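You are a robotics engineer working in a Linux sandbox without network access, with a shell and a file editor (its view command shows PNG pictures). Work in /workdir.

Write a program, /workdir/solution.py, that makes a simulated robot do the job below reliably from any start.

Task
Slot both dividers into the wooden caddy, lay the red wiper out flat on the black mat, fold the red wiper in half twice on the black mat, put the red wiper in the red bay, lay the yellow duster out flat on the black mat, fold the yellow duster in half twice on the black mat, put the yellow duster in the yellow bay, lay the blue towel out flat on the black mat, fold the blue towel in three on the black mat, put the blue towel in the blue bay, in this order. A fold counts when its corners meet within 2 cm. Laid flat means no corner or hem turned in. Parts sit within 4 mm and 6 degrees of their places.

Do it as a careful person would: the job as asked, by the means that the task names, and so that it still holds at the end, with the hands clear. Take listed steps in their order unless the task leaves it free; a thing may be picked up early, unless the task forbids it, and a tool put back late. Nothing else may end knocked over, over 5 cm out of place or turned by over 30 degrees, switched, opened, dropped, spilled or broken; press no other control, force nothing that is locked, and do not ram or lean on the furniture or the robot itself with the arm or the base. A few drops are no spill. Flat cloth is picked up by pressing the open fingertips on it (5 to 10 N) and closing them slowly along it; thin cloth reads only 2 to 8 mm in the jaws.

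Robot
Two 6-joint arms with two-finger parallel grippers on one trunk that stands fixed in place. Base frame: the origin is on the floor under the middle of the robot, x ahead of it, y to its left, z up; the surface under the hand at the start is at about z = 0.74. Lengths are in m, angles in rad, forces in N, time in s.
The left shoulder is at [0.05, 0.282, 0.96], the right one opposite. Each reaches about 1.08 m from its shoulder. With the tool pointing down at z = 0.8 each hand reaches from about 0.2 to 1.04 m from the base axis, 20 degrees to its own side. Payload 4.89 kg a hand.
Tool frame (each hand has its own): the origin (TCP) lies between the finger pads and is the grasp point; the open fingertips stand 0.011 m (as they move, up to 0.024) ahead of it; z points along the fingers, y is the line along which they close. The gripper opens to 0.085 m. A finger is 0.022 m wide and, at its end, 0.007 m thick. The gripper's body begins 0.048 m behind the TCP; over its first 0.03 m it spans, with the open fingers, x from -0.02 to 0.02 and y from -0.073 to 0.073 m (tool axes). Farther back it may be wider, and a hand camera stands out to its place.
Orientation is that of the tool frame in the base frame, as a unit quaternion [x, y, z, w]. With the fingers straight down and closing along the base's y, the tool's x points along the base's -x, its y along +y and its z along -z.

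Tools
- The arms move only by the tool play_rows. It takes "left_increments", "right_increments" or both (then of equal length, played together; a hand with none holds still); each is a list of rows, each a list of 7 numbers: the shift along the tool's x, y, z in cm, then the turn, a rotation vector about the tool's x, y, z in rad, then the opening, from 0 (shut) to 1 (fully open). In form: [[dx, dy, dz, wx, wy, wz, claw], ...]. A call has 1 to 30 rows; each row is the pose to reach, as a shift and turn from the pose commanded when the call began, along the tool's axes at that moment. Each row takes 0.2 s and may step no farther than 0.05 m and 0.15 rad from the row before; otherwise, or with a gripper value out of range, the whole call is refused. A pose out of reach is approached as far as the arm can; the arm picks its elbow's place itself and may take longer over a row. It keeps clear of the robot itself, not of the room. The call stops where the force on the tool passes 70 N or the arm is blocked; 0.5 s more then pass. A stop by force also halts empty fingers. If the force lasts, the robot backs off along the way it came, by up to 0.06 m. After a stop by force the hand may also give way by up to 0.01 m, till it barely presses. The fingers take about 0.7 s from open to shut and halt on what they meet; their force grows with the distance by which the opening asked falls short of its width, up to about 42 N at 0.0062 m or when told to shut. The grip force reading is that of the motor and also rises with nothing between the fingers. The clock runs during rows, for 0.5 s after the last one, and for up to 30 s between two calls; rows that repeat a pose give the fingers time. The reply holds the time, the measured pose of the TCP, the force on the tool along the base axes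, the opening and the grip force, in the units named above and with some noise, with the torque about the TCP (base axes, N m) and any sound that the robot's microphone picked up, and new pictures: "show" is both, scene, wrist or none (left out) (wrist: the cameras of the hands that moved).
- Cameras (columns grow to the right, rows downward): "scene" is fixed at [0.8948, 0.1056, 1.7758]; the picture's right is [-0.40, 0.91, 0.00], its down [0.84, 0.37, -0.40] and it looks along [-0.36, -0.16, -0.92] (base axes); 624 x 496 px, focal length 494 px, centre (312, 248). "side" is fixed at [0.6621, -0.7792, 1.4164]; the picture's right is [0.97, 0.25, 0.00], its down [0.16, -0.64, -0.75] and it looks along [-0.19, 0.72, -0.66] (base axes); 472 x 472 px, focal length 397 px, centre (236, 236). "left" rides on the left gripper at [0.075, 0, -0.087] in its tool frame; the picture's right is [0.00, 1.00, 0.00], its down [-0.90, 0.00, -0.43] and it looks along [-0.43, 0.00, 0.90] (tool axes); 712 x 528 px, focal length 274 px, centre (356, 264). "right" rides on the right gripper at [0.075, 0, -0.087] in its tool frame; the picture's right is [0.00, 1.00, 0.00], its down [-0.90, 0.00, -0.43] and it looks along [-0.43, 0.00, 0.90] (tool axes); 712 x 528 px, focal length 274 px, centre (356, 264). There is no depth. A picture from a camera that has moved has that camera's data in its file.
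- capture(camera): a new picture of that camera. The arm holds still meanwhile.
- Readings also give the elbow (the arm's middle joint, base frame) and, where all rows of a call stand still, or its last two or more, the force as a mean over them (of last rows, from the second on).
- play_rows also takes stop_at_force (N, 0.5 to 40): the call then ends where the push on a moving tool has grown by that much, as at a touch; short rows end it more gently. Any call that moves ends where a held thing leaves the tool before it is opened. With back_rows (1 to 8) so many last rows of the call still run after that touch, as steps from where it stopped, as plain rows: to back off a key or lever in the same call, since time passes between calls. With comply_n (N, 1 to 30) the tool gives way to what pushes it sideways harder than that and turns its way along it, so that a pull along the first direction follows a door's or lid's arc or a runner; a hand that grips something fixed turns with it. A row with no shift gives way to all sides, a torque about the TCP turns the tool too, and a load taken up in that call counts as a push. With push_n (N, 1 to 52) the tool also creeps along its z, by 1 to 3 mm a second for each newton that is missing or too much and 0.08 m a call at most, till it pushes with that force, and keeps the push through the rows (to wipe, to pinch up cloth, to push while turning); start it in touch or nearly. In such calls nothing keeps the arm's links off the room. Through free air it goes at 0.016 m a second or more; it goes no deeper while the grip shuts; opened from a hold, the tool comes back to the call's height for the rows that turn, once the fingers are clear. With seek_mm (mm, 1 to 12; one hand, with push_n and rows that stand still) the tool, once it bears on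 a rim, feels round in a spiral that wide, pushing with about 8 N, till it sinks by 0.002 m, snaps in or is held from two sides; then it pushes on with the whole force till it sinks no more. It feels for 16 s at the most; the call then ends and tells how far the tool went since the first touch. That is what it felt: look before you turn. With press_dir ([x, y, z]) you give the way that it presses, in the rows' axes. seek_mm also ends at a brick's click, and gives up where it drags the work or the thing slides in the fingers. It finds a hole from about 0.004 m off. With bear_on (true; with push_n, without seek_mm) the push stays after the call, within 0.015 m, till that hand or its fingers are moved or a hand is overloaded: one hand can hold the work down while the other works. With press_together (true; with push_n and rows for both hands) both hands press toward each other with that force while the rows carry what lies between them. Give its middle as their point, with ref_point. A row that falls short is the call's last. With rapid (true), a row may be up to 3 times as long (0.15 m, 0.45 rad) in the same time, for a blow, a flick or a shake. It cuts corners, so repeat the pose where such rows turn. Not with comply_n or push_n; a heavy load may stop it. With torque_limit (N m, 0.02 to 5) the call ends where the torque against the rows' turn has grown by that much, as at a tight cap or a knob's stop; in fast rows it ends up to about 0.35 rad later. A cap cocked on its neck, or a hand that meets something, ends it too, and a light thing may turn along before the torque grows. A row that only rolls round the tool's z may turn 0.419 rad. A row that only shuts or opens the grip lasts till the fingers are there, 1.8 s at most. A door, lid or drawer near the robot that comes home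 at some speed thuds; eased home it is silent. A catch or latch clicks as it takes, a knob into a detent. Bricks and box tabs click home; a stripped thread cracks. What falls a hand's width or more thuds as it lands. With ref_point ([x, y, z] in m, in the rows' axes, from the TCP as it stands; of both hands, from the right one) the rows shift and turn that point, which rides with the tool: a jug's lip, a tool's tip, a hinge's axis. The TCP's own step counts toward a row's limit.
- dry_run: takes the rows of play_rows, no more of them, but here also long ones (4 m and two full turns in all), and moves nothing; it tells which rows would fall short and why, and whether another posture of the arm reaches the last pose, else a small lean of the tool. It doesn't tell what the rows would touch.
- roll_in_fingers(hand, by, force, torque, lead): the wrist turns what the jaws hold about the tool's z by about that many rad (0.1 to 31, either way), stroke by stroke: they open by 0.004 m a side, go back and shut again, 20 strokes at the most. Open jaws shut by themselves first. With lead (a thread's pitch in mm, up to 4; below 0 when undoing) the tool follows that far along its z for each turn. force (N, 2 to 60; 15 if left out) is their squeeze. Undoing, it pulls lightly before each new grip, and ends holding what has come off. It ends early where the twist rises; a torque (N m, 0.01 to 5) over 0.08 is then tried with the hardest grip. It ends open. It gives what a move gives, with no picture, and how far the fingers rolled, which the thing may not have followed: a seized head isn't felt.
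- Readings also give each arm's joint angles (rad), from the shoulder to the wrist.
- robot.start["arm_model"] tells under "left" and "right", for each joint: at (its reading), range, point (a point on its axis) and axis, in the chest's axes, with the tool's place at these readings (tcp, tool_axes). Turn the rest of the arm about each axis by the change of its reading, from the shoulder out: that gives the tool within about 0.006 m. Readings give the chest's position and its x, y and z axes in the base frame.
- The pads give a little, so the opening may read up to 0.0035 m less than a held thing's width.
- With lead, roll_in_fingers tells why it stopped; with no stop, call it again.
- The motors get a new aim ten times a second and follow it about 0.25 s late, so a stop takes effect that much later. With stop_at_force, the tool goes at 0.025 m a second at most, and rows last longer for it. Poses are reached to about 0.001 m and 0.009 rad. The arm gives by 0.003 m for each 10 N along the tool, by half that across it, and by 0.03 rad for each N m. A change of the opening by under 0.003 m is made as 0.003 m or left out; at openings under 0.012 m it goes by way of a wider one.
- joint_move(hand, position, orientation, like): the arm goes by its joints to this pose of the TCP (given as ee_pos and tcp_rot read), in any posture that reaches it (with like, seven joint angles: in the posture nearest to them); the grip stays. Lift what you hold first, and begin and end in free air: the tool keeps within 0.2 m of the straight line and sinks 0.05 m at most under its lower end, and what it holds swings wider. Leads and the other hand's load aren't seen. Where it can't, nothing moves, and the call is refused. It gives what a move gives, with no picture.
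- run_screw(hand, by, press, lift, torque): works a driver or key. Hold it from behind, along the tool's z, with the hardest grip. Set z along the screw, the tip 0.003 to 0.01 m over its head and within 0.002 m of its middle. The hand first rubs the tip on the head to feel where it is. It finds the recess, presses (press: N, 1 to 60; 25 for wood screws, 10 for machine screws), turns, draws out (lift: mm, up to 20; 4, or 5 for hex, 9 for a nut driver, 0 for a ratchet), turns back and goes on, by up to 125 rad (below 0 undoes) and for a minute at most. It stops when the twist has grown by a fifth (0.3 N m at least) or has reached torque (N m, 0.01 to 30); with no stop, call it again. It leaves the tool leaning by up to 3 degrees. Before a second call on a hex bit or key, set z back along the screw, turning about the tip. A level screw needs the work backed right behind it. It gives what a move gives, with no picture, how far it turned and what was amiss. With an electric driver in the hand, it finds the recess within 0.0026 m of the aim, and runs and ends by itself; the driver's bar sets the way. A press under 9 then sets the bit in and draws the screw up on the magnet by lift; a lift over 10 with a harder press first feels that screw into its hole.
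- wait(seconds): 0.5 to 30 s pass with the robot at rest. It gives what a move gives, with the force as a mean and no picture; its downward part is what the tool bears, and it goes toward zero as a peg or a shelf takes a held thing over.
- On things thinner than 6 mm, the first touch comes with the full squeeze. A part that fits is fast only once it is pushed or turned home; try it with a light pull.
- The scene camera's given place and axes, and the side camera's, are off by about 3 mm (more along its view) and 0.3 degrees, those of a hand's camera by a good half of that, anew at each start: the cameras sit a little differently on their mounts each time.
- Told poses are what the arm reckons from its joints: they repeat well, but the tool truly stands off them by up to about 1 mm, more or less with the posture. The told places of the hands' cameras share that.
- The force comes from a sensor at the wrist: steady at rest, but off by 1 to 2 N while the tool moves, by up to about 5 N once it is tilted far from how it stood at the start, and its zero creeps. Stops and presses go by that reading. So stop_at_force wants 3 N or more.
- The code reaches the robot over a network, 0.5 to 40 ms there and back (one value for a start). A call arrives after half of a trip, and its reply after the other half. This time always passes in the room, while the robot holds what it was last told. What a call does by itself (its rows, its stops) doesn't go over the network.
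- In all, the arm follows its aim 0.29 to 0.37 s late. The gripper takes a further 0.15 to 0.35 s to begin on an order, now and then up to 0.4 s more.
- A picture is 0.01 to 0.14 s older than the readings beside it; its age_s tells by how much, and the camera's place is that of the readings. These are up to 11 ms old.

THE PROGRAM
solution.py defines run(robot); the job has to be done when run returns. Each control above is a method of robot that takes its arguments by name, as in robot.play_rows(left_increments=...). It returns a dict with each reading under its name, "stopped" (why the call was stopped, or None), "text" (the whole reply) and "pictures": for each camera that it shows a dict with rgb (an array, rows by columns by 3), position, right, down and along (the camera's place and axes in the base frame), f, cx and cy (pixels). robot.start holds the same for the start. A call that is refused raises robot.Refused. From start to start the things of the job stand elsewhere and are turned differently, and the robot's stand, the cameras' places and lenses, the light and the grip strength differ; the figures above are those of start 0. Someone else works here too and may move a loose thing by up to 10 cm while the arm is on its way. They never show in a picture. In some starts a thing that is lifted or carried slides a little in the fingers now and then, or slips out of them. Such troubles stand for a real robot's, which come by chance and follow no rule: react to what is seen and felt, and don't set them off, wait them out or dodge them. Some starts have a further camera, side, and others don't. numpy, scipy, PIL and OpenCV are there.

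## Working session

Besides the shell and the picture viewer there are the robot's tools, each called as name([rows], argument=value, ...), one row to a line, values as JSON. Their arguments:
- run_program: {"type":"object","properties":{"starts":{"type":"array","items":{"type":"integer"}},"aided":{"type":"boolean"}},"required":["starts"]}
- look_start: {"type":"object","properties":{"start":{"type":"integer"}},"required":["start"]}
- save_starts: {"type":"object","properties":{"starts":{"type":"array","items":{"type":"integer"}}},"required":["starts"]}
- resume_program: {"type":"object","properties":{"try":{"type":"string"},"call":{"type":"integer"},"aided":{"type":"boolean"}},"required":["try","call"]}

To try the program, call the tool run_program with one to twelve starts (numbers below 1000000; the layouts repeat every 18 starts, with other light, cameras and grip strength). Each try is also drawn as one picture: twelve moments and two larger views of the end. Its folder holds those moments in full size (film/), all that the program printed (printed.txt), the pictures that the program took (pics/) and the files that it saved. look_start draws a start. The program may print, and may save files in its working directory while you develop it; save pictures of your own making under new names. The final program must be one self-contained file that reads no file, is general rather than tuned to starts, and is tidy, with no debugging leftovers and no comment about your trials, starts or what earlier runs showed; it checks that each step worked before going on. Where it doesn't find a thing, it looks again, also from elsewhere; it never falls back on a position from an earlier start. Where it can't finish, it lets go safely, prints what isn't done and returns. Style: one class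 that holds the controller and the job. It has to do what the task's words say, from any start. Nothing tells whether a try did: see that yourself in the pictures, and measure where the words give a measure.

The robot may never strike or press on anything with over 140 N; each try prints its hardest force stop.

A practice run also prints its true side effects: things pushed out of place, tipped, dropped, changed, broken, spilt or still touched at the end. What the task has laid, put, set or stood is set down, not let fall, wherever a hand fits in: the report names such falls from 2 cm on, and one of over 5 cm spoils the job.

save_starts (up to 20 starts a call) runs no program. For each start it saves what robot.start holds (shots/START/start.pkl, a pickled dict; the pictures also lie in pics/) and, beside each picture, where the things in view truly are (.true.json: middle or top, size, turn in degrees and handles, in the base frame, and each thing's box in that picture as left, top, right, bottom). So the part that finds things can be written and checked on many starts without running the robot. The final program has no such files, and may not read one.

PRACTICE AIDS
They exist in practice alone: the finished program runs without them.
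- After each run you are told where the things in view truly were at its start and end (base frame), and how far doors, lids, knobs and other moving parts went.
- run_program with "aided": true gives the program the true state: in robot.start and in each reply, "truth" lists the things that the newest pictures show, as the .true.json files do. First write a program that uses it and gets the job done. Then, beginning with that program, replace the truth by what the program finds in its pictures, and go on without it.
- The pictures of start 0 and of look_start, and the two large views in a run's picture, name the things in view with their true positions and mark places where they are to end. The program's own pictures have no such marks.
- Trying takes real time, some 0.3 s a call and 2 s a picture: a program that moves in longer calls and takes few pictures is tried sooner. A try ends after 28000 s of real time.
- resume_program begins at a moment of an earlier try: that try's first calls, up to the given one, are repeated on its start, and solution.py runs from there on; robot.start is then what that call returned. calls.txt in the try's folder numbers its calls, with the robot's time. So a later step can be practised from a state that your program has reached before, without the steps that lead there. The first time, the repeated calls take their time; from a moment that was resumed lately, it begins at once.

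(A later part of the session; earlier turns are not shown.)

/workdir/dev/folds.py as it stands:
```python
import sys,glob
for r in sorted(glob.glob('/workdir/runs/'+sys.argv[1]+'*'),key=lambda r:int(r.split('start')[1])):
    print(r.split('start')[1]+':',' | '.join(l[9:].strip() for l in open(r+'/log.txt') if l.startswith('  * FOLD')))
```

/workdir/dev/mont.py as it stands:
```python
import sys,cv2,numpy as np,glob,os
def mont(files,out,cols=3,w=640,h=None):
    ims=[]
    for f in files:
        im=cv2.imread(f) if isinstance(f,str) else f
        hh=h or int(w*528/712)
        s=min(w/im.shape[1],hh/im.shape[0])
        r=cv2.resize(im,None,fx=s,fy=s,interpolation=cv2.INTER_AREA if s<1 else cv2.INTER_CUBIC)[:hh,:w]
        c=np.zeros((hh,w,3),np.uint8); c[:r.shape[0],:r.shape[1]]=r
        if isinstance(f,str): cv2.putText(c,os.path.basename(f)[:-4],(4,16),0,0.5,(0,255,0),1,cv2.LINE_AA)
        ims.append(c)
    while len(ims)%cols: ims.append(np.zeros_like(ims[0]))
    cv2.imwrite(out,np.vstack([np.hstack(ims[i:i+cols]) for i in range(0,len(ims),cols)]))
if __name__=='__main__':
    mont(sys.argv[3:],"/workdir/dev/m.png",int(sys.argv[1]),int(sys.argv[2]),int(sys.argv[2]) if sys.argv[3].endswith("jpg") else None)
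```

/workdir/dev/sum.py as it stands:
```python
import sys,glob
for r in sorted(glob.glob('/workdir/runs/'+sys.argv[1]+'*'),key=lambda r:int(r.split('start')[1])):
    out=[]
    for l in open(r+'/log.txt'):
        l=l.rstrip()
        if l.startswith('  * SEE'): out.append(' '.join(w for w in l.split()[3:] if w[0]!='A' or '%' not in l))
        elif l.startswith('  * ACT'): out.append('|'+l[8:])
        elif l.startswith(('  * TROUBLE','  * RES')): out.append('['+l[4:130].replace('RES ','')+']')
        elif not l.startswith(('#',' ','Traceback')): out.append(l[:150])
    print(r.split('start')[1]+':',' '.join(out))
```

run_program(starts=[0,1,2,3,4,5,6,7,8,9,10,11], aided=true)

```text
start 0: the program ran to its end; ended at 263 s after 164 calls; force stops 0; side effects: none; picture: runs/066_start0/film.png
truly, at the start (base frame, m): long divider middle [0.747, -0.226, 0.772], turned -93.0 degrees; short divider middle [0.707, -0.224, 0.772], turned -93.0 degrees; red wiper middle [0.679, 0.157, 0.757], its own corners [[0.66, 0.254, 0.741], [0.626, 0.16, 0.741], [0.69, 0.133, 0.756], [0.663, 0.202, 0.76]], 22% lying open; black mat top [0.412, 0.125, 0.744], turned -90.0 degrees; red bay top [0.372, -0.155, 0.746], turned -90.0 degrees; yellow duster middle [0.84, 0.041, 0.757], its own corners [[0.856, 0.148, 0.744], [0.843, 0.069, 0.741], [0.777, -0.064, 0.741], [0.908, 0.047, 0.741]], 27% lying open; yellow bay top [0.562, -0.155, 0.746], turned -90.0 degrees; blue towel middle [0.606, 0.414, 0.757], its own corners [[0.647, 0.501, 0.741], [0.653, 0.398, 0.741], [0.601, 0.326, 0.741], [0.5, 0.364, 0.741]], 27% lying open; blue bay top [0.467, -0.31, 0.746], turned -90.0 degrees; wooden caddy middle [0.467, -0.225, 0.762], turned -90.0 degrees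; divider rest middle [0.727, -0.225, 0.752], turned -93.0 degrees; red scrap tray middle [0.627, 0.565, 0.756], turned -90.0 degrees
truly, at the end (base frame, m): long divider middle [0.747, -0.226, 0.772], turned -93.0 degrees; short divider middle [0.707, -0.224, 0.772], turned -93.0 degrees; red wiper middle [0.407, 0.127, 0.755], its own corners [[0.453, 0.197, 0.745], [0.424, 0.184, 0.745], [0.464, 0.19, 0.757], [0.466, 0.185, 0.754]], 22% lying open; black mat top [0.412, 0.125, 0.744], turned -90.0 degrees; red bay top [0.372, -0.155, 0.746], turned -90.0 degrees; yellow duster middle [0.84, 0.041, 0.757], its own corners [[0.856, 0.148, 0.744], [0.843, 0.069, 0.741], [0.777, -0.064, 0.741], [0.908, 0.047, 0.741]], 27% lying open; yellow bay top [0.562, -0.155, 0.746], turned -90.0 degrees; blue towel middle [0.606, 0.414, 0.757], its own corners [[0.647, 0.501, 0.741], [0.653, 0.398, 0.741], [0.601, 0.326, 0.741], [0.5, 0.364, 0.741]], 27% lying open; blue bay top [0.467, -0.31, 0.746], turned -90.0 degrees; wooden caddy middle [0.467, -0.225, 0.762], turned -90.0 degrees; divider rest middle [0.727, -0.225, 0.752], turned -93.0 degrees; short stitching lock middle [0.622, -0.54, 0.748], turned -96.0 degrees

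start 1: the program ran to its end; ended at 329 s after 205 calls; force stops 0; side effects: none; picture: runs/066_start1/film.png
truly, at the start (base frame, m): long divider middle [0.806, -0.235, 0.772], turned -95.0 degrees; short divider middle [0.766, -0.232, 0.772], turned -95.0 degrees; red wiper middle [0.73, -0.007, 0.757], its own corners [[0.682, 0.086, 0.741], [0.691, -0.011, 0.741], [0.792, -0.046, 0.741], [0.757, 0.059, 0.741]], 25% lying open; black mat top [0.462, 0.025, 0.744], turned -90.0 degrees; red bay top [0.422, -0.255, 0.746], turned -90.0 degrees; yellow duster middle [0.959, 0.036, 0.754], its own corners [[0.949, 0.148, 0.745], [0.959, 0.052, 0.741], [0.945, -0.09, 0.741], [1.03, 0.049, 0.741]], 26% lying open; yellow bay top [0.612, -0.255, 0.746], turned -90.0 degrees; blue towel middle [0.72, 0.284, 0.754], its own corners [[0.732, 0.382, 0.741], [0.773, 0.289, 0.741], [0.73, 0.195, 0.741], [0.595, 0.231, 0.741]], 33% lying open; blue bay top [0.517, -0.41, 0.746], turned -90.0 degrees; wooden caddy middle [0.517, -0.325, 0.762], turned -90.0 degrees; divider rest middle [0.786, -0.234, 0.752], turned -95.0 degrees
truly, at the end (base frame, m): long divider middle [0.806, -0.235, 0.772], turned -94.0 degrees; short divider middle [0.766, -0.232, 0.772], turned -95.0 degrees; red wiper middle [0.729, -0.007, 0.756], its own corners [[0.682, 0.086, 0.741], [0.691, -0.011, 0.741], [0.792, -0.046, 0.741], [0.757, 0.059, 0.741]], 25% lying open; black mat top [0.462, 0.025, 0.744], turned -90.0 degrees; red bay top [0.422, -0.255, 0.746], turned -90.0 degrees; yellow duster middle [0.448, 0.044, 0.746], its own corners [[0.582, -0.072, 0.746], [0.328, -0.08, 0.745], [0.311, 0.142, 0.745], [0.55, 0.148, 0.745]], 90% lying open;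 yellow bay top [0.612, -0.255, 0.746], turned -90.0 degrees; blue towel middle [0.72, 0.284, 0.754], its own corners [[0.732, 0.382, 0.741], [0.773, 0.289, 0.741], [0.73, 0.195, 0.741], [0.595, 0.231, 0.741]], 33% lying open; blue bay top [0.517, -0.41, 0.746], turned -90.0 degrees; wooden caddy middle [0.517, -0.325, 0.762], turned -90.0 degrees

start 2: the program ran to its end; ended at 554 s after 379 calls; force stops 0; side effects: none; picture: runs/066_start2/film.png
truly, at the start (base frame, m): long divider middle [0.865, -0.258, 0.772], turned -88.0 degrees; short divider middle [0.825, -0.259, 0.772], turned -88.0 degrees; red wiper middle [0.769, 0.092, 0.758], its own corners [[0.74, 0.187, 0.756], [0.711, 0.093, 0.741], [0.817, 0.056, 0.741], [0.773, 0.172, 0.741]], 27% lying open; black mat top [0.512, 0.075, 0.744], turned -90.0 degrees; red bay top [0.472, -0.205, 0.746], turned -90.0 degrees; yellow duster middle [0.967, 0.114, 0.754], its own corners [[0.963, 0.228, 0.741], [0.952, 0.137, 0.74], [0.959, -0.035, 0.741], [0.984, 0.149, 0.75]], 25% lying open; yellow bay top [0.662, -0.205, 0.746], turned -90.0 degrees; blue towel middle [0.684, 0.349, 0.756], its own corners [[0.716, 0.425, 0.741], [0.714, 0.32, 0.741], [0.681, 0.248, 0.741], [0.562, 0.387, 0.742]], 35% lying open; blue bay top [0.567, -0.36, 0.746], turned -90.0 degrees; wooden caddy middle [0.567, -0.275, 0.762], turned -90.0 degrees; red scrap tray middle [0.727, 0.515, 0.756], turned -90.0 degrees; divider rest middle [0.845, -0.259, 0.752], turned -88.0 degrees; blue impeller middle [0.677, 0.64, 0.758], turned -78.0 degrees
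truly, at the end (base frame, m): long divider middle [0.865, -0.258, 0.772], turned -88.0 degrees; short divider middle [0.825, -0.259, 0.772], turned -88.0 degrees; red wiper middle [0.642, 0.019, 0.752], its own corners [[0.735, 0.054, 0.741], [0.693, 0.165, 0.741], [0.62, -0.031, 0.746], [0.612, -0.111, 0.777]], 61% lying open; black mat top [0.512, 0.075, 0.744], turned -90.0 degrees; red bay top [0.472, -0.206, 0.746], turned -90.0 degrees; yellow duster middle [0.967, 0.114, 0.754], its own corners [[0.963, 0.228, 0.741], [0.952, 0.137, 0.74], [0.959, -0.035, 0.741], [0.984, 0.149, 0.75]], 25% lying open; yellow bay top [0.662, -0.206, 0.746], turned -90.0 degrees; blue towel middle [0.684, 0.349, 0.756], its own corners [[0.716, 0.425, 0.741], [0.714, 0.32, 0.741], [0.681, 0.248, 0.741], [0.562, 0.387, 0.742]], 35% lying open; blue bay top [0.567, -0.361, 0.746], turned -90.0 degrees; wooden caddy middle [0.567, -0.275, 0.762], turned -90.0 degrees; divider rest middle [0.845, -0.259, 0.752], turned -88.0 degrees

start 3: the program ran to its end; ended at 310 s after 210 calls; force stops 0; side effects: none; picture: runs/066_start3/film.png
truly, at the start (base frame, m): long divider middle [0.759, -0.328, 0.772], turned -72.0 degrees; short divider middle [0.721, -0.34, 0.772], turned -72.0 degrees; red wiper middle [0.678, 0.01, 0.754], its own corners [[0.61, 0.095, 0.741], [0.616, 0.013, 0.741], [0.701, -0.025, 0.741], [0.677, 0.074, 0.745]], 30% lying open; black mat top [0.412, 0.025, 0.744], turned -90.0 degrees; red bay top [0.372, -0.255, 0.746], turned -90.0 degrees; yellow duster middle [0.821, 0.035, 0.753], its own corners [[0.815, 0.149, 0.743], [0.803, 0.058, 0.74], [0.768, -0.093, 0.741], [0.904, 0.06, 0.741]], 32% lying open; yellow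 bay top [0.562, -0.255, 0.746], turned -90.0 degrees; blue towel middle [0.629, 0.283, 0.758], its own corners [[0.653, 0.384, 0.741], [0.683, 0.272, 0.741], [0.654, 0.191, 0.741], [0.504, 0.235, 0.741]], 33% lying open; blue bay top [0.467, -0.41, 0.746], turned -90.0 degrees; wooden caddy middle [0.467, -0.325, 0.762], turned -90.0 degrees; divider rest middle [0.74, -0.334, 0.752], turned -72.0 degrees; red scrap tray middle [0.627, 0.465, 0.756], turned -90.0 degrees
truly, at the end (base frame, m): long divider middle [0.759, -0.328, 0.772], turned -72.0 degrees; short divider middle [0.721, -0.34, 0.772], turned -72.0 degrees; red wiper middle [0.677, 0.01, 0.753], its own corners [[0.609, 0.096, 0.741], [0.616, 0.013, 0.741], [0.7, -0.025, 0.741], [0.677, 0.074, 0.744]], 30% lying open; black mat top [0.412, 0.025, 0.744], turned -90.0 degrees; red bay top [0.372, -0.255, 0.746], turned -90.0 degrees; yellow duster middle [0.42, 0.029, 0.747], its own corners [[0.535, 0.161, 0.745], [0.344, 0.1, 0.746], [0.359, -0.08, 0.747], [0.544, -0.085, 0.745]], 86% lying open; yellow bay top [0.562, -0.255, 0.746], turned -90.0 degrees; blue towel middle [0.629, 0.283, 0.758], its own corners [[0.653, 0.384, 0.741], [0.683, 0.272, 0.741], [0.654, 0.191, 0.741], [0.504, 0.235, 0.741]], 33% lying open; blue bay top [0.467, -0.41, 0.746], turned -90.0 degrees; wooden caddy middle [0.467, -0.325, 0.762], turned -90.0 degrees; divider rest middle [0.74, -0.334, 0.752], turned -72.0 degrees; red scrap tray middle [0.627, 0.465, 0.756], turned -90.0 degrees

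start 4: the program ran to its end; ended at 190 s after 110 calls; force stops 0; side effects: none; picture: runs/066_start4/film.png
truly, at the start (base frame, m): long divider middle [0.807, -0.296, 0.772], turned -84.0 degrees; short divider middle [0.767, -0.3, 0.772], turned -84.0 degrees; red wiper middle [0.713, 0.046, 0.756], its own corners [[0.658, 0.137, 0.741], [0.666, 0.048, 0.741], [0.756, 0.022, 0.741], [0.737, 0.111, 0.743]], 22% lying open; black mat top [0.462, 0.025, 0.744], turned -90.0 degrees; red bay top [0.422, -0.255, 0.746], turned -90.0 degrees; yellow duster middle [0.926, 0.032, 0.754], its own corners [[0.902, 0.147, 0.741], [0.901, 0.059, 0.741], [0.915, -0.089, 0.741], [1.004, 0.055, 0.741]], 30% lying open; yellow bay top [0.612, -0.255, 0.746], turned -90.0 degrees; blue towel middle [0.677, 0.297, 0.757], its own corners [[0.746, 0.383, 0.741], [0.731, 0.27, 0.741], [0.674, 0.212, 0.741], [0.557, 0.255, 0.741]], 30% lying open; blue bay top [0.517, -0.41, 0.746], turned -90.0 degrees; divider rest middle [0.787, -0.298, 0.752], turned -84.0 degrees; wooden caddy middle [0.517, -0.325, 0.762], turned -90.0 degrees; short stitching lock middle [0.672, -0.64, 0.748], turned -96.0 degrees; long stitching lock middle [0.802, -0.64, 0.748], turned -87.0 degrees; long stitching lock middle [0.672, -0.69, 0.748], turned -90.0 degrees; medium stitching lock middle [0.802, -0.69, 0.748], turned -93.0 degrees
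truly, at the end (base frame, m): long divider middle [0.807, -0.296, 0.772], turned -84.0 degrees; short divider middle [0.767, -0.3, 0.772], turned -84.0 degrees; red wiper middle [0.47, 0.025, 0.747], its own corners [[0.587, 0.156, 0.745], [0.593, -0.089, 0.746], [0.381, -0.08, 0.784], [0.338, 0.134, 0.753]], 89% lying open; black mat top [0.462, 0.025, 0.744], turned -90.0 degrees; red bay top [0.422, -0.255, 0.746], turned -90.0 degrees; yellow duster middle [0.926, 0.032, 0.754], its own corners [[0.902, 0.147, 0.741], [0.901, 0.059, 0.741], [0.915, -0.089, 0.741], [1.004, 0.055, 0.741]], 30% lying open; yellow bay top [0.612, -0.255, 0.746], turned -90.0 degrees; blue towel middle [0.677, 0.297, 0.757], its own corners [[0.746, 0.383, 0.741], [0.731, 0.27, 0.741], [0.674, 0.212, 0.741], [0.557, 0.255, 0.741]], 30% lying open; blue bay top [0.517, -0.41, 0.746], turned -90.0 degrees; wooden caddy middle [0.517, -0.325, 0.762], turned -90.0 degrees; divider rest middle [0.787, -0.298, 0.752], turned -84.0 degrees; red scrap tray middle [0.677, 0.465, 0.756], turned -90.0 degrees

start 5: the program ran to its end; ended at 216 s after 128 calls; force stops 0; side effects: none; picture: runs/066_start5/film.png
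truly, at the start (base frame, m): long divider middle [0.761, -0.22, 0.772], turned -88.0 degrees; short divider middle [0.721, -0.221, 0.772], turned -88.0 degrees; red wiper middle [0.653, 0.142, 0.754], its own corners [[0.596, 0.221, 0.741], [0.612, 0.161, 0.741], [0.692, 0.138, 0.763], [0.605, 0.202, 0.748]], 25% lying open; black mat top [0.412, 0.125, 0.744], turned -90.0 degrees; red bay top [0.372, -0.155, 0.746], turned -90.0 degrees; yellow duster middle [0.87, 0.131, 0.754], its own corners [[0.867, 0.245, 0.743], [0.844, 0.157, 0.74], [0.877, -0.004, 0.741], [0.867, 0.17, 0.76]], 21% lying open; yellow bay top [0.562, -0.155, 0.746], turned -90.0 degrees; blue towel middle [0.619, 0.416, 0.759], its own corners [[0.63, 0.484, 0.744], [0.669, 0.4, 0.741], [0.603, 0.33, 0.741], [0.506, 0.376, 0.741]], 27% lying open; blue bay top [0.467, -0.31, 0.746], turned -90.0 degrees; divider rest middle [0.741, -0.221, 0.752], turned -88.0 degrees; wooden caddy middle [0.467, -0.225, 0.762], turned -90.0 degrees; red scrap tray middle [0.627, 0.565, 0.756], turned -90.0 degrees
truly, at the end (base frame, m): long divider middle [0.761, -0.22, 0.772], turned -88.0 degrees; short divider middle [0.721, -0.221, 0.772], turned -88.0 degrees; red wiper middle [0.652, 0.142, 0.754], its own corners [[0.596, 0.221, 0.741], [0.612, 0.162, 0.741], [0.692, 0.138, 0.764], [0.604, 0.204, 0.747]], 25% lying open; black mat top [0.412, 0.125, 0.744], turned -90.0 degrees; red bay top [0.372, -0.155, 0.746], turned -90.0 degrees; yellow duster middle [0.425, 0.133, 0.747], its own corners [[0.307, 0.267, 0.745], [0.298, 0.015, 0.745], [0.55, 0.01, 0.745], [0.539, 0.253, 0.745]], 93% lying open; yellow bay top [0.562, -0.155, 0.746], turned -90.0 degrees; blue towel middle [0.619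, 0.416, 0.759], its own corners [[0.63, 0.484, 0.744], [0.669, 0.4, 0.741], [0.603, 0.33, 0.741], [0.506, 0.376, 0.741]], 27% lying open; blue bay top [0.467, -0.31, 0.746], turned -90.0 degrees; wooden caddy middle [0.467, -0.225, 0.762], turned -90.0 degrees; divider rest middle [0.741, -0.221, 0.752], turned -88.0 degrees; red scrap tray middle [0.627, 0.565, 0.756], turned -90.0 degrees

start 6: the program ran to its end; ended at 276 s after 168 calls; force stops 0; side effects: none; picture: runs/066_start6/film.png
truly, at the start (base frame, m): long divider middle [0.863, -0.186, 0.772], turned -86.0 degrees; short divider middle [0.823, -0.188, 0.772], turned -86.0 degrees; red wiper middle [0.763, 0.116, 0.756], its own corners [[0.716, 0.207, 0.741], [0.713, 0.115, 0.741], [0.804, 0.081, 0.741], [0.779, 0.192, 0.741]], 25% lying open; black mat top [0.512, 0.075, 0.744], turned -90.0 degrees; red bay top [0.472, -0.205, 0.746], turned -90.0 degrees; yellow duster middle [0.978, 0.13, 0.754], its own corners [[0.94, 0.242, 0.741], [0.98, 0.147, 0.74], [0.982, 0.005, 0.741], [1.061, 0.168, 0.741]], 35% lying open; yellow bay top [0.662, -0.205, 0.746], turned -90.0 degrees; blue towel middle [0.725, 0.375, 0.756], its own corners [[0.764, 0.456, 0.741], [0.782, 0.364, 0.742], [0.708, 0.29, 0.741], [0.629, 0.365, 0.741]], 28% lying open; blue bay top [0.567, -0.36, 0.746], turned -90.0 degrees; wooden caddy middle [0.567, -0.275, 0.762], turned -90.0 degrees; red scrap tray middle [0.727, 0.515, 0.756], turned -90.0 degrees; divider rest middle [0.843, -0.187, 0.752], turned -86.0 degrees; short stitching lock middle [0.722, -0.59, 0.748], turned -96.0 degrees; long stitching lock middle [0.722, -0.64, 0.748], turned -90.0 degrees; long stitching lock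 middle [0.852, -0.59, 0.748], turned -87.0 degrees; blue impeller middle [0.677, 0.64, 0.758], turned -78.0 degrees
truly, at the end (base frame, m): long divider middle [0.863, -0.186, 0.772], turned -86.0 degrees; short divider middle [0.823, -0.188, 0.772], turned -86.0 degrees; red wiper middle [0.511, 0.069, 0.76], its own corners [[0.505, 0.097, 0.745], [0.544, 0.105, 0.745], [0.576, 0.102, 0.745], [0.577, 0.089, 0.747]], 18% lying open; black mat top [0.512, 0.075, 0.744], turned -90.0 degrees; red bay top [0.472, -0.205, 0.746], turned -90.0 degrees; yellow duster middle [0.978, 0.13, 0.754], its own corners [[0.94, 0.242, 0.741], [0.98, 0.147, 0.74], [0.982, 0.005, 0.741], [1.061, 0.168, 0.741]], 35% lying open; yellow bay top [0.662, -0.205, 0.746], turned -90.0 degrees; blue towel middle [0.725, 0.375, 0.756], its own corners [[0.764, 0.456, 0.741], [0.782, 0.364, 0.742], [0.708, 0.29, 0.741], [0.629, 0.365, 0.741]], 28% lying open; blue bay top [0.567, -0.36, 0.746], turned -90.0 degrees; wooden caddy middle [0.567, -0.275, 0.762], turned -90.0 degrees; divider rest middle [0.843, -0.187, 0.752], turned -86.0 degrees; short stitching lock middle [0.722, -0.59, 0.748], turned -96.0 degrees

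start 7: the program ran to its end; ended at 362 s after 211 calls; force stops 0; side effects: none; picture: runs/066_start7/film.png
truly, at the start (base frame, m): long divider middle [0.693, -0.311, 0.772], turned -100.0 degrees; short divider middle [0.654, -0.304, 0.772], turned -100.0 degrees; red wiper middle [0.625, -0.038, 0.756], its own corners [[0.586, 0.06, 0.76], [0.564, -0.022, 0.741], [0.666, -0.074, 0.741], [0.629, 0.037, 0.743]], 24% lying open; black mat top [0.362, -0.025, 0.744], turned -90.0 degrees; red bay top [0.322, -0.305, 0.746], turned -90.0 degrees; yellow duster middle [0.802, -0.02, 0.753], its own corners [[0.811, 0.097, 0.741], [0.782, 0.007, 0.74], [0.746, -0.125, 0.741], [0.829, 0.009, 0.778]], 23% lying open; yellow bay top [0.512, -0.305, 0.746], turned -90.0 degrees; blue towel middle [0.586, 0.245, 0.757], its own corners [[0.622, 0.317, 0.741], [0.583, 0.241, 0.741], [0.557, 0.151, 0.741], [0.473, 0.203, 0.741]], 27% lying open; blue bay top [0.417, -0.46, 0.746], turned -90.0 degrees; divider rest middle [0.673, -0.307, 0.752], turned -100.0 degrees; wooden caddy middle [0.417, -0.375, 0.762], turned -90.0 degrees
truly, at the end (base frame, m): long divider middle [0.693, -0.311, 0.772], turned -100.0 degrees; short divider middle [0.654, -0.304, 0.772], turned -100.0 degrees; red wiper middle [0.623, -0.038, 0.755], its own corners [[0.558, 0.047, 0.741], [0.564, -0.019, 0.741], [0.666, -0.074, 0.741], [0.628, 0.036, 0.742]], 27% lying open; black mat top [0.362, -0.025, 0.744], turned -90.0 degrees; red bay top [0.322, -0.305, 0.746], turned -90.0 degrees; yellow duster middle [0.352, -0.017, 0.759], its own corners [[0.408, 0.021, 0.745], [0.404, 0.021, 0.759], [0.401, 0.047, 0.749], [0.358, 0.014, 0.762]], 20% lying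 open; yellow bay top [0.512, -0.305, 0.746], turned -90.0 degrees; blue towel middle [0.586, 0.245, 0.757], its own corners [[0.622, 0.317, 0.741], [0.583, 0.241, 0.741], [0.557, 0.151, 0.741], [0.473, 0.203, 0.741]], 27% lying open; blue bay top [0.417, -0.46, 0.746], turned -90.0 degrees; wooden caddy middle [0.417, -0.375, 0.762], turned -90.0 degrees; divider rest middle [0.673, -0.307, 0.752], turned -100.0 degrees; short stitching lock middle [0.572, -0.69, 0.748], turned -96.0 degrees

start 8: the program ran to its end; ended at 297 s after 187 calls; force stops 0; side effects: none; picture: runs/066_start8/film.png
truly, at the start (base frame, m): long divider middle [0.869, -0.218, 0.772], turned -72.0 degrees; short divider middle [0.831, -0.231, 0.772], turned -72.0 degrees; red wiper middle [0.775, 0.136, 0.758], its own corners [[0.716, 0.223, 0.758], [0.71, 0.139, 0.742], [0.831, 0.101, 0.741], [0.793, 0.208, 0.741]], 24% lying open; black mat top [0.512, 0.125, 0.744], turned -90.0 degrees; red bay top [0.472, -0.155, 0.746], turned -90.0 degrees; yellow duster middle [0.973, 0.147, 0.753], its own corners [[0.956, 0.261, 0.741], [0.949, 0.17, 0.74], [0.94, 0.021, 0.741], [0.976, 0.175, 0.763]], 23% lying open; yellow bay top [0.662, -0.155, 0.746], turned -90.0 degrees; blue towel middle [0.685, 0.417, 0.757], its own corners [[0.704, 0.509, 0.741], [0.726, 0.397, 0.741], [0.666, 0.329, 0.741], [0.572, 0.373, 0.741]], 26% lying open; blue bay top [0.567, -0.31, 0.746], turned -90.0 degrees; long stitching lock middle [0.722, -0.59, 0.748], turned -90.0 degrees; short stitching lock middle [0.722, -0.54, 0.748], turned -96.0 degrees; medium stitching lock middle [0.722, -0.64, 0.748], turned -84.0 degrees; red scrap tray middle [0.727, 0.565, 0.756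], turned -90.0 degrees
truly, at the end (base frame, m): long divider middle [0.869, -0.218, 0.772], turned -72.0 degrees; short divider middle [0.831, -0.231, 0.772], turned -72.0 degrees; red wiper middle [0.489, 0.111, 0.758], its own corners [[0.494, 0.146, 0.749], [0.492, 0.126, 0.745], [0.552, 0.167, 0.745], [0.555, 0.167, 0.752]], 22% lying open; black mat top [0.512, 0.125, 0.744], turned -90.0 degrees; red bay top [0.472, -0.155, 0.746], turned -90.0 degrees; yellow duster middle [0.973, 0.147, 0.753], its own corners [[0.956, 0.261, 0.741], [0.949, 0.17, 0.74], [0.94, 0.021, 0.741], [0.976, 0.175, 0.763]], 23% lying open; yellow bay top [0.662, -0.155, 0.746], turned -90.0 degrees; blue towel middle [0.685, 0.417, 0.757], its own corners [[0.704, 0.509, 0.741], [0.726, 0.397, 0.741], [0.666, 0.329, 0.741], [0.572, 0.373, 0.741]], 26% lying open; blue bay top [0.567, -0.31, 0.746], turned -90.0 degrees; wooden caddy middle [0.567, -0.225, 0.762], turned -90.0 degrees; divider rest middle [0.85, -0.224, 0.752], turned -72.0 degrees; short stitching lock middle [0.722, -0.54, 0.748], turned -96.0 degrees

start 9: the program ran to its end; ended at 296 s after 170 calls; force stops 0; side effects: none; picture: runs/066_start9/film.png
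truly, at the start (base frame, m): long divider middle [0.884, -0.261, 0.772], turned -75.0 degrees; short divider middle [0.845, -0.272, 0.772], turned -75.0 degrees; red wiper middle [0.755, 0.108, 0.756], its own corners [[0.705, 0.199, 0.759], [0.694, 0.117, 0.741], [0.8, 0.088, 0.741], [0.738, 0.187, 0.745]], 21% lying open; black mat top [0.512, 0.075, 0.744], turned -90.0 degrees; red bay top [0.472, -0.205, 0.746], turned -90.0 degrees; yellow duster middle [0.954, 0.109, 0.756], its own corners [[0.992, 0.213, 0.743], [0.954, 0.131, 0.74], [0.879, 0.003, 0.741], [0.961, 0.138, 0.777]], 23% lying open; yellow bay top [0.662, -0.205, 0.746], turned -90.0 degrees; blue towel middle [0.748, 0.371, 0.756], its own corners [[0.781, 0.459, 0.741], [0.807, 0.351, 0.742], [0.753, 0.256, 0.744], [0.641, 0.367, 0.741]], 29% lying open; blue bay top [0.567, -0.36, 0.746], turned -90.0 degrees; wooden caddy middle [0.567, -0.275, 0.762], turned -90.0 degrees; red scrap tray middle [0.727, 0.515, 0.756], turned -90.0 degrees; divider rest middle [0.864, -0.267, 0.752], turned -75.0 degrees
truly, at the end (base frame, m): long divider middle [0.884, -0.261, 0.772], turned -75.0 degrees; short divider middle [0.845, -0.272, 0.772], turned -75.0 degrees; red wiper middle [0.751, 0.107, 0.754], its own corners [[0.689, 0.19, 0.752], [0.694, 0.117, 0.741], [0.802, 0.095, 0.741], [0.737, 0.193, 0.743]], 20% lying open; black mat top [0.512, 0.075, 0.744], turned -90.0 degrees; red bay top [0.472, -0.205, 0.746], turned -90.0 degrees; yellow duster middle [0.519, 0.066, 0.763], its own corners [[0.619, 0.084, 0.753], [0.537, 0.067, 0.745], [0.512, 0.086, 0.746], [0.575, 0.131, 0.745]], 24% lying open; yellow bay top [0.662, -0.205, 0.746], turned -90.0 degrees; blue towel middle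 [0.748, 0.371, 0.756], its own corners [[0.781, 0.459, 0.741], [0.807, 0.351, 0.742], [0.753, 0.256, 0.744], [0.641, 0.367, 0.741]], 29% lying open; blue bay top [0.567, -0.36, 0.746], turned -90.0 degrees; wooden caddy middle [0.567, -0.275, 0.762], turned -90.0 degrees; divider rest middle [0.864, -0.267, 0.752], turned -75.0 degrees; short stitching lock middle [0.722, -0.59, 0.748], turned -96.0 degrees

start 10: the program ran to its end; ended at 310 s after 185 calls; force stops 0; side effects: none; picture: runs/066_start10/film.png
truly, at the start (base frame, m): long divider middle [0.824, -0.187, 0.772], turned -87.0 degrees; short divider middle [0.784, -0.189, 0.772], turned -87.0 degrees; red wiper middle [0.691, 0.103, 0.755], its own corners [[0.633, 0.182, 0.741], [0.649, 0.122, 0.741], [0.756, 0.089, 0.741], [0.638, 0.173, 0.743]], 25% lying open; black mat top [0.462, 0.075, 0.744], turned -90.0 degrees; red bay top [0.422, -0.205, 0.746], turned -90.0 degrees; yellow duster middle [0.893, 0.055, 0.755], its own corners [[0.861, 0.163, 0.744], [0.881, 0.072, 0.74], [0.953, -0.043, 0.741], [0.931, 0.116, 0.741]], 30% lying open; yellow bay top [0.612, -0.205, 0.746], turned -90.0 degrees; blue towel middle [0.706, 0.364, 0.757], its own corners [[0.775, 0.449, 0.741], [0.777, 0.36, 0.741], [0.701, 0.284, 0.741], [0.582, 0.348, 0.741]], 29% lying open; blue bay top [0.517, -0.36, 0.746], turned -90.0 degrees; wooden caddy middle [0.517, -0.275, 0.762], turned -90.0 degrees; red scrap tray middle [0.677, 0.515, 0.756], turned -90.0 degrees; divider rest middle [0.804, -0.188, 0.752], turned -87.0 degrees; cracked impeller middle [0.737, 0.64, 0.758], turned -90.0 degrees; blue impeller middle [0.627, 0.64, 0.758], turned -78.0 degrees
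truly, at the end (base frame, m): long divider middle [0.824, -0.187, 0.772], turned -87.0 degrees; short divider middle [0.784, -0.189, 0.772], turned -87.0 degrees; red wiper middle [0.453, 0.051, 0.756], its own corners [[0.524, 0.105, 0.751], [0.46, 0.057, 0.75], [0.511, 0.093, 0.745], [0.507, 0.094, 0.745]], 22% lying open; black mat top [0.462, 0.075, 0.744], turned -90.0 degrees; red bay top [0.422, -0.205, 0.746], turned -90.0 degrees; yellow duster middle [0.893, 0.055, 0.755], its own corners [[0.861, 0.163, 0.744], [0.881, 0.072, 0.74], [0.953, -0.043, 0.741], [0.931, 0.116, 0.741]], 30% lying open; yellow bay top [0.612, -0.205, 0.746], turned -90.0 degrees; blue towel middle [0.706, 0.364, 0.757], its own corners [[0.775, 0.449, 0.741], [0.777, 0.36, 0.741], [0.701, 0.284, 0.741], [0.582, 0.348, 0.741]], 29% lying open; blue bay top [0.517, -0.36, 0.746], turned -90.0 degrees; wooden caddy middle [0.517, -0.275, 0.762], turned -90.0 degrees; divider rest middle [0.804, -0.188, 0.752], turned -87.0 degrees; short stitching lock middle [0.672, -0.59, 0.748], turned -96.0 degrees

start 11: the program ran to its end; ended at 244 s after 138 calls; force stops 0; side effects: none; picture: runs/066_start11/film.png
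truly, at the start (base frame, m): long divider middle [0.863, -0.236, 0.772], turned -90.0 degrees; short divider middle [0.823, -0.236, 0.772], turned -90.0 degrees; red wiper middle [0.771, 0.062, 0.756], its own corners [[0.714, 0.152, 0.755], [0.718, 0.065, 0.741], [0.816, 0.028, 0.741], [0.743, 0.114, 0.764]], 23% lying open; black mat top [0.512, 0.075, 0.744], turned -90.0 degrees; red bay top [0.472, -0.205, 0.746], turned -90.0 degrees; yellow duster middle [0.967, 0.075, 0.756], its own corners [[0.954, 0.179, 0.741], [0.952, 0.088, 0.741], [0.941, -0.056, 0.741], [1.036, 0.113, 0.741]], 29% lying open; yellow bay top [0.662, -0.205, 0.746], turned -90.0 degrees; blue towel middle [0.729, 0.341, 0.755], its own corners [[0.731, 0.412, 0.748], [0.772, 0.351, 0.742], [0.783, 0.266, 0.741], [0.625, 0.291, 0.741]], 27% lying open; blue bay top [0.567, -0.36, 0.746], turned -90.0 degrees; wooden caddy middle [0.567, -0.275, 0.762], turned -90.0 degrees; divider rest middle [0.843, -0.236, 0.752], turned -90.0 degrees; short stitching lock middle [0.722, -0.59, 0.748], turned -96.0 degrees; red scrap tray middle [0.727, 0.515, 0.756], turned -90.0 degrees
truly, at the end (base frame, m): long divider middle [0.863, -0.236, 0.772], turned -90.0 degrees; short divider middle [0.823, -0.236, 0.772], turned -90.0 degrees; red wiper middle [0.77, 0.062, 0.756], its own corners [[0.706, 0.147, 0.748], [0.718, 0.065, 0.741], [0.816, 0.028, 0.741], [0.743, 0.114, 0.763]], 24% lying open; black mat top [0.512, 0.075, 0.744], turned -90.0 degrees; red bay top [0.472, -0.205, 0.746], turned -90.0 degrees; yellow duster middle [0.491, 0.043, 0.756], its own corners [[0.546, 0.122, 0.746], [0.537, 0.004, 0.761], [0.578, 0.009, 0.763], [0.53, 0.068, 0.75]], 23% lying open; yellow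 bay top [0.662, -0.205, 0.746], turned -90.0 degrees; blue towel middle [0.729, 0.341, 0.755], its own corners [[0.731, 0.412, 0.748], [0.772, 0.351, 0.742], [0.783, 0.266, 0.741], [0.625, 0.291, 0.741]], 27% lying open; blue bay top [0.567, -0.36, 0.746], turned -90.0 degrees; wooden caddy middle [0.567, -0.275, 0.762], turned -90.0 degrees; divider rest middle [0.843, -0.236, 0.752], turned -90.0 degrees; short stitching lock middle [0.722, -0.59, 0.748], turned -96.0 degrees
```

```bash
cd /workdir; python3 dev/sum.py 066 | cut -c1-330; python3 dev/folds.py 066; python3 - <<'P'
import sys,glob
sys.path.insert(0,'/workdir/dev')
from mont import mont
fs=[]
for d in sorted(glob.glob('/workdir/runs/066*'),key=lambda r:int(r.split('start')[1])):
    f=sorted(glob.glob(d+'/f[0-9]*.jpg'))[1:]
    if f: fs+=(f+f[-1:]*5)[:5]
mont(fs,'/workdir/dev/m.png',10,200,200)
P
```

```text
0: 22% |S o4.4 |Lo200 [2 [-25, -71, 3]] n2.8 d188 F2 |Lo270 [0 [5, -1, -1]] n1.6 d271 F2 |Sh186 [3 [-5, -5, -4]] n1.6 d168 F5 y120 94% [124]
1: 26% |S o2.0 |Sh263 [1 [11, 41, 20]] n0.0 |Sh248 [1 [-1, 28, 13]] n2.0 d256 F2 y-0 47% |S o2.0 |Sh236 [1 [-17, 20, 8]] n2.3 d210 F2 y150 37% |S o2.0 |Sh205 [1 [-5, 9, -7]] n2.3 d172 F2 y-150 31% |S o2.0 |Lo250 [0 [3, -20, -3]] n1.6 d284 F2 |Sh238 [3 [14, 9, 3]] n2.3 d203 F2 y150 43% |S o2.0 |Sh213 [1 [-8, 9, -3]] [329] Asserti
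2: 27% |S o3.7 |Lo276 [1 [-8, -9, -3]] n1.7 d294 F2 |Sh220 [0 [35, -11, -17]] n0.0 |Sh231 [2 [9, 8, 28]] n0.0 |Lo333 [3 [22, -3, -4]] n1.7 d331 F2 |Sh191 [0 [-10, -4, 5]] n0.0 |Sh197 [2 [32, 19, -63]] [TROUBLE no second corner of the cloth could be taken] n0.0 ! 22% |S o2.7 |Lo256 [2 [4, -9, -2]] n1.7 d270 F2 |Sh194 [3 [-6, -31,
3: 32% |S o2.1 |Sh239 [3 [-7, -8, -1]] n1.8 d204 F2 y-120 47% |S o9.1 |Sh226 [2 [7, 14, -2]] n2.1 d202 F1 y150 61% |P o3.2/3.8 d148 F1 57% |S o2.4 |Lo273 [1 [-1, -1, 1]] n1.0 |Lo276 [1 [-5, 0, 2]] n1.0 |Lo276 [1 [3, 1, 2]] n1.8 d273 F2 |Sh212 [2 [19, 12, -7]] n2.1 d197 F1 |Sh200 [3 [12, 8, -23]] n1.8 d166 F5 y-150 81% |P [309] A
4: 22% |S o2.9 |Lo290 [2 [25, -15, -4]] n1.6 d286 F2 |Sh192 [3 [-5, 0, 0]] n1.9 d167 F5 y-150 84% |P o2.9/2.9 d184 F2 86% |P o2.9/2.6 d174 F2 85% |P o2.9/3.2 d179 F2 86% |P [190] AssertionError 
5: 21% |S o2.1 |Sh239 [1 [-16, 25, -1]] n0.0 |Sh209 [3 [71, 26, 18]] n1.7 d211 F2 y30 73% |S o1.7 |Sh225 [2 [46, 47, -17]] n1.7 d212 F1 y-120 73% |P o2.1/2.3 d184 F3 92% |P o2.1/2.1 d184 F3 95% |P [215] AssertionError 
6: 25% |S o4.8 |Lo264 [2 [2, -2, -5]] n1.6 d284 F2 |Sh205 [1 [36, 6, -22]] n2.4 d241 F1 y61 78% |P o2.9/3.2 d161 F2 81% |P o2.4/3.2 d169 F2 93% [140]
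7: 23% |S o2.4 |Lo255 [0 [1, -9, 0]] n0.0 |Lo256 [0 [4, -7, 1]] n1.6 d235 F3 |Sh227 [1 [2, -18, 3]] n1.6 d197 F2 y150 77% |P o2.0/2.0 d171 F2 83% |P o2.0/2.4 d157 F2 86% |P o2.4/2.4 d172 F2 93% [199] 96%
8: 24% |S o2.9 |Lo245 [0 [6, -8, -2]] n1.5 d258 F2 |Sh210 [3 [0, 2, -4]] n2.9 d181 F2 y121 43% |S o2.4 |Sh229 [3 [4, 3, 0]] n1.5 d199 F2 y30 92% |P o2.9/2.0 d172 F3 97% [167]
9: 23% |S o1.6 |Sh242 [1 [36, 59, 16]] n2.0 d214 F1 y180 84% |S o2.0 |Sh221 [3 [4, 8, -6]] n1.6 d194 F2 y-60 74% |P o2.0/2.4 d158 F3 93% [146] 96%
10: 25% |S o2.9 |Lo256 [3 [30, -35, 34]] n2.4 d236 F2 |Lo261 [2 [0, 32, 20]] n2.4 d246 F3 |Sh245 [3 [54, 33, -9]] n2.4 d228 F3 y89 76% |P o7.2/2.9 d174 F3 96% [148] 99% 99%
11: 29% |S o1.9 |Sh226 [1 [-3, 8, 2]] n1.5 d199 F1 y-150 92% |P o1.9/1.5 d171 F2 96% [84] 99%
0: hem s242 b2 a87 | hem s243 b17 a85 | f1 o2.4/2.8 d157 F2 01:8,7 32:-4,-10 h18 | str 01:11,-1 32:-2,-9 h21 | air 1,7 -2,0 -7,3 9,-11 | down -1,7 -10,-3 2,2 10,-5 =20 h31 | f2 o3.2/2.8 -2,8 -12,-2 4,-1 10,-6 =22 h25 | up 1,10 -6,-2 -5,1 10,-9 | hopA o8.4 0,9 -14,-3 2,5 14,-10 =29 h45 | up 10,-2 2,-12 -6,10 -6,4 | hopB o9.6 -1,8 -19,-10 7,4 12,-2 =32 h29 | up 5,4 16,-16 -13,8 -8,3 | hopC o5.2 1,8 -28,-5 12,1 14,-4 =43 h30
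1: 
2: hem s248 b4 a93 | hem s240 b5 a94 | f1 o2.7/2.7 d158 F3 01:4,-10 32:2,10 h14 | str 01:42,-111 32:-8,-80 h35
3: 
4: 
5: 
6: hem s253 b4 a72 | hem s249 b3 a73 | f1 o2.9/2.9 d146 F1 03:2,6 12:-22,25 h19 | str 03:8,-7 12:-13,30 h19 | air 4,-4 -30,-4 12,5 14,3 | down -12,7 -20,-6 16,2 16,-4 =38 h27 | f2 o3.2/4.0 -13,7 -21,-6 17,2 16,-4 =39 h26 | up -5,1 -21,-4 9,5 17,-2 | hopA o6.7 -34,4 -8,2 21,2 20,-7 =55 h31 | up -1,-12 4,-5 2,12 -6,7 | hopB o10.8 -46,-8 -7,7 25,7 28,-5 =74 h43 | up 0,-2 5,-7 1,7 -5,2 | hopC o6.7 -46,-1 -6,7 26,4 26,-9 =72 h43
7: hem s184 b2 a81 | hem s183 b2 a83 | hem s183 b2 a82 | hem s183 b2 a85 | f1 o2.8/8.0 d134 F3 01:-24,23 32:-28,38 h35 | str 01:-37,14 32:-28,38 h36 | air 1,-30 -9,-12 26,12 -19,29 | down 14,-26 5,-12 0,20 -20,16 =54 h33 | f2 o2.8/2.4 13,-24 6,-13 -1,20 -17,16 =51 h34 | up -16,-4 -18,-4 18,7 16,0 | hopB o8.0 18,-15 5,-1 -2,15 -22,2 =43 h42 | up -16,8 -16,-1 8,8 24,-15 | hopC o4.8 21,1 11,-3 2,5 -33,-4 =55 h44 | up 6,-7 -16,-5 17,13 -6,0 | hopA o8.4 15,-5 11,-5 8,21 -35,-12 =56 h40
8: hem s252 b12 a104 | hem s253 b6 a112 | f1 o2.9/2.0 d145 F0 01:9,-7 32:-11,-5 h20 | str 01:7,-3 32:-7,-8 h21 | air -4,3 15,-11 -1,6 -9,1 | down -12,3 -8,-15 10,10 10,2 =31 h27 | f2 o5.5/2.9 -14,4 -2,-14 8,8 8,1 =25 h34 | up 6,0 16,5 0,1 -22,-6 | hopC o6.8 -8,0 -8,-13 12,9 5,3 =35 h32 | up -10,4 9,-11 6,15 -4,-8 | hopA o7.3 -19,4 -32,-12 21,13 31,-4 =64 h51 | up -9,-6 -7,-6 13,1 3,11 | hopB o11.2 -29,-6 -31,-26 29,16 32,16 =75 h35
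9: hem s247 b3 a76 | hem s246 b3 a76 | f1 o2.0/2.8 d140 F0 03:9,4 12:-8,15 h15 | str 03:3,3 12:-8,16 h14 | air 10,4 9,-8 -17,0 -2,4 | down 11,3 11,-13 -27,5 4,4 =42 h30 | f2 o3.2/9.2 12,4 12,-12 -26,4 4,4 =42 h20 | up 30,1 28,-16 30,20 -89,-4 | hopA o10.0 68,-32 -31,-10 -51,28 13,14 =133 h45 | up 03:-54,-31 12:-114,-42 | hopB o5.2 62,-37 -21,-17 -54,36 14,19 =138 h40 | up -4,0 -7,-13 76,19 -65,-5 | hopC o8.4 58,-8 -24,-25 -49,-6 14,39 =107 h67
10: hem s238 b4 a83 | hem s241 b5 a82 | f1 o2.9/2.4 d132 F3 03:-5,4 12:3,-62 h29 | str 03:-3,-27 12:4,-63 h26 | air -5,11 -22,25 25,-22 3,-14 | down 15,18 -26,38 -2,-37 13,-18 =80 h32 | f2 o8.8/2.9 14,20 -26,38 -2,-39 14,-19 =81 h28 | up -7,11 33,-6 -5,-2 -20,-3 | hopB o8.3 17,15 -27,20 -5,-22 15,-12 =53 h32 | up -11,11 25,-9 3,-1 -17,-2 | hopC o6.4 20,12 -46,-10 3,5 22,-8 =70 h38 | up 0,17 -14,-34 8,6 6,10 | hopA o10.9 24,18 -40,-30 10,6 6,7 =80 h33
11: hem s250 b3 a91 | hem s247 b4 a93 | f1 o2.5/2.5 d145 F2 03:12,-11 12:-12,33 h22 | str 03:7,2 12:-9,19 h18 | air -9,31 -28,13 17,-24 20,-19 | down -10,44 -26,24 32,-30 4,-36 =85 h29 | f2 o9.6/2.5 -10,44 -24,22 32,-31 2,-36 =86 h27 | up 01:-114,34 32:-11,51 | hopC o1.9 03:17,101 12:-33,41 h44 | up 8,52 -20,-41 22,-2 -10,-10 | hopA o5.3 12,66 -2,-46 -3,-10 -6,-10 =115 h47 | up 14,30 -3,-13 10,-16 -22,0 | hopB o4.0 -2,71 -11,-47 30,-42 -18,17 =119 h37
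```

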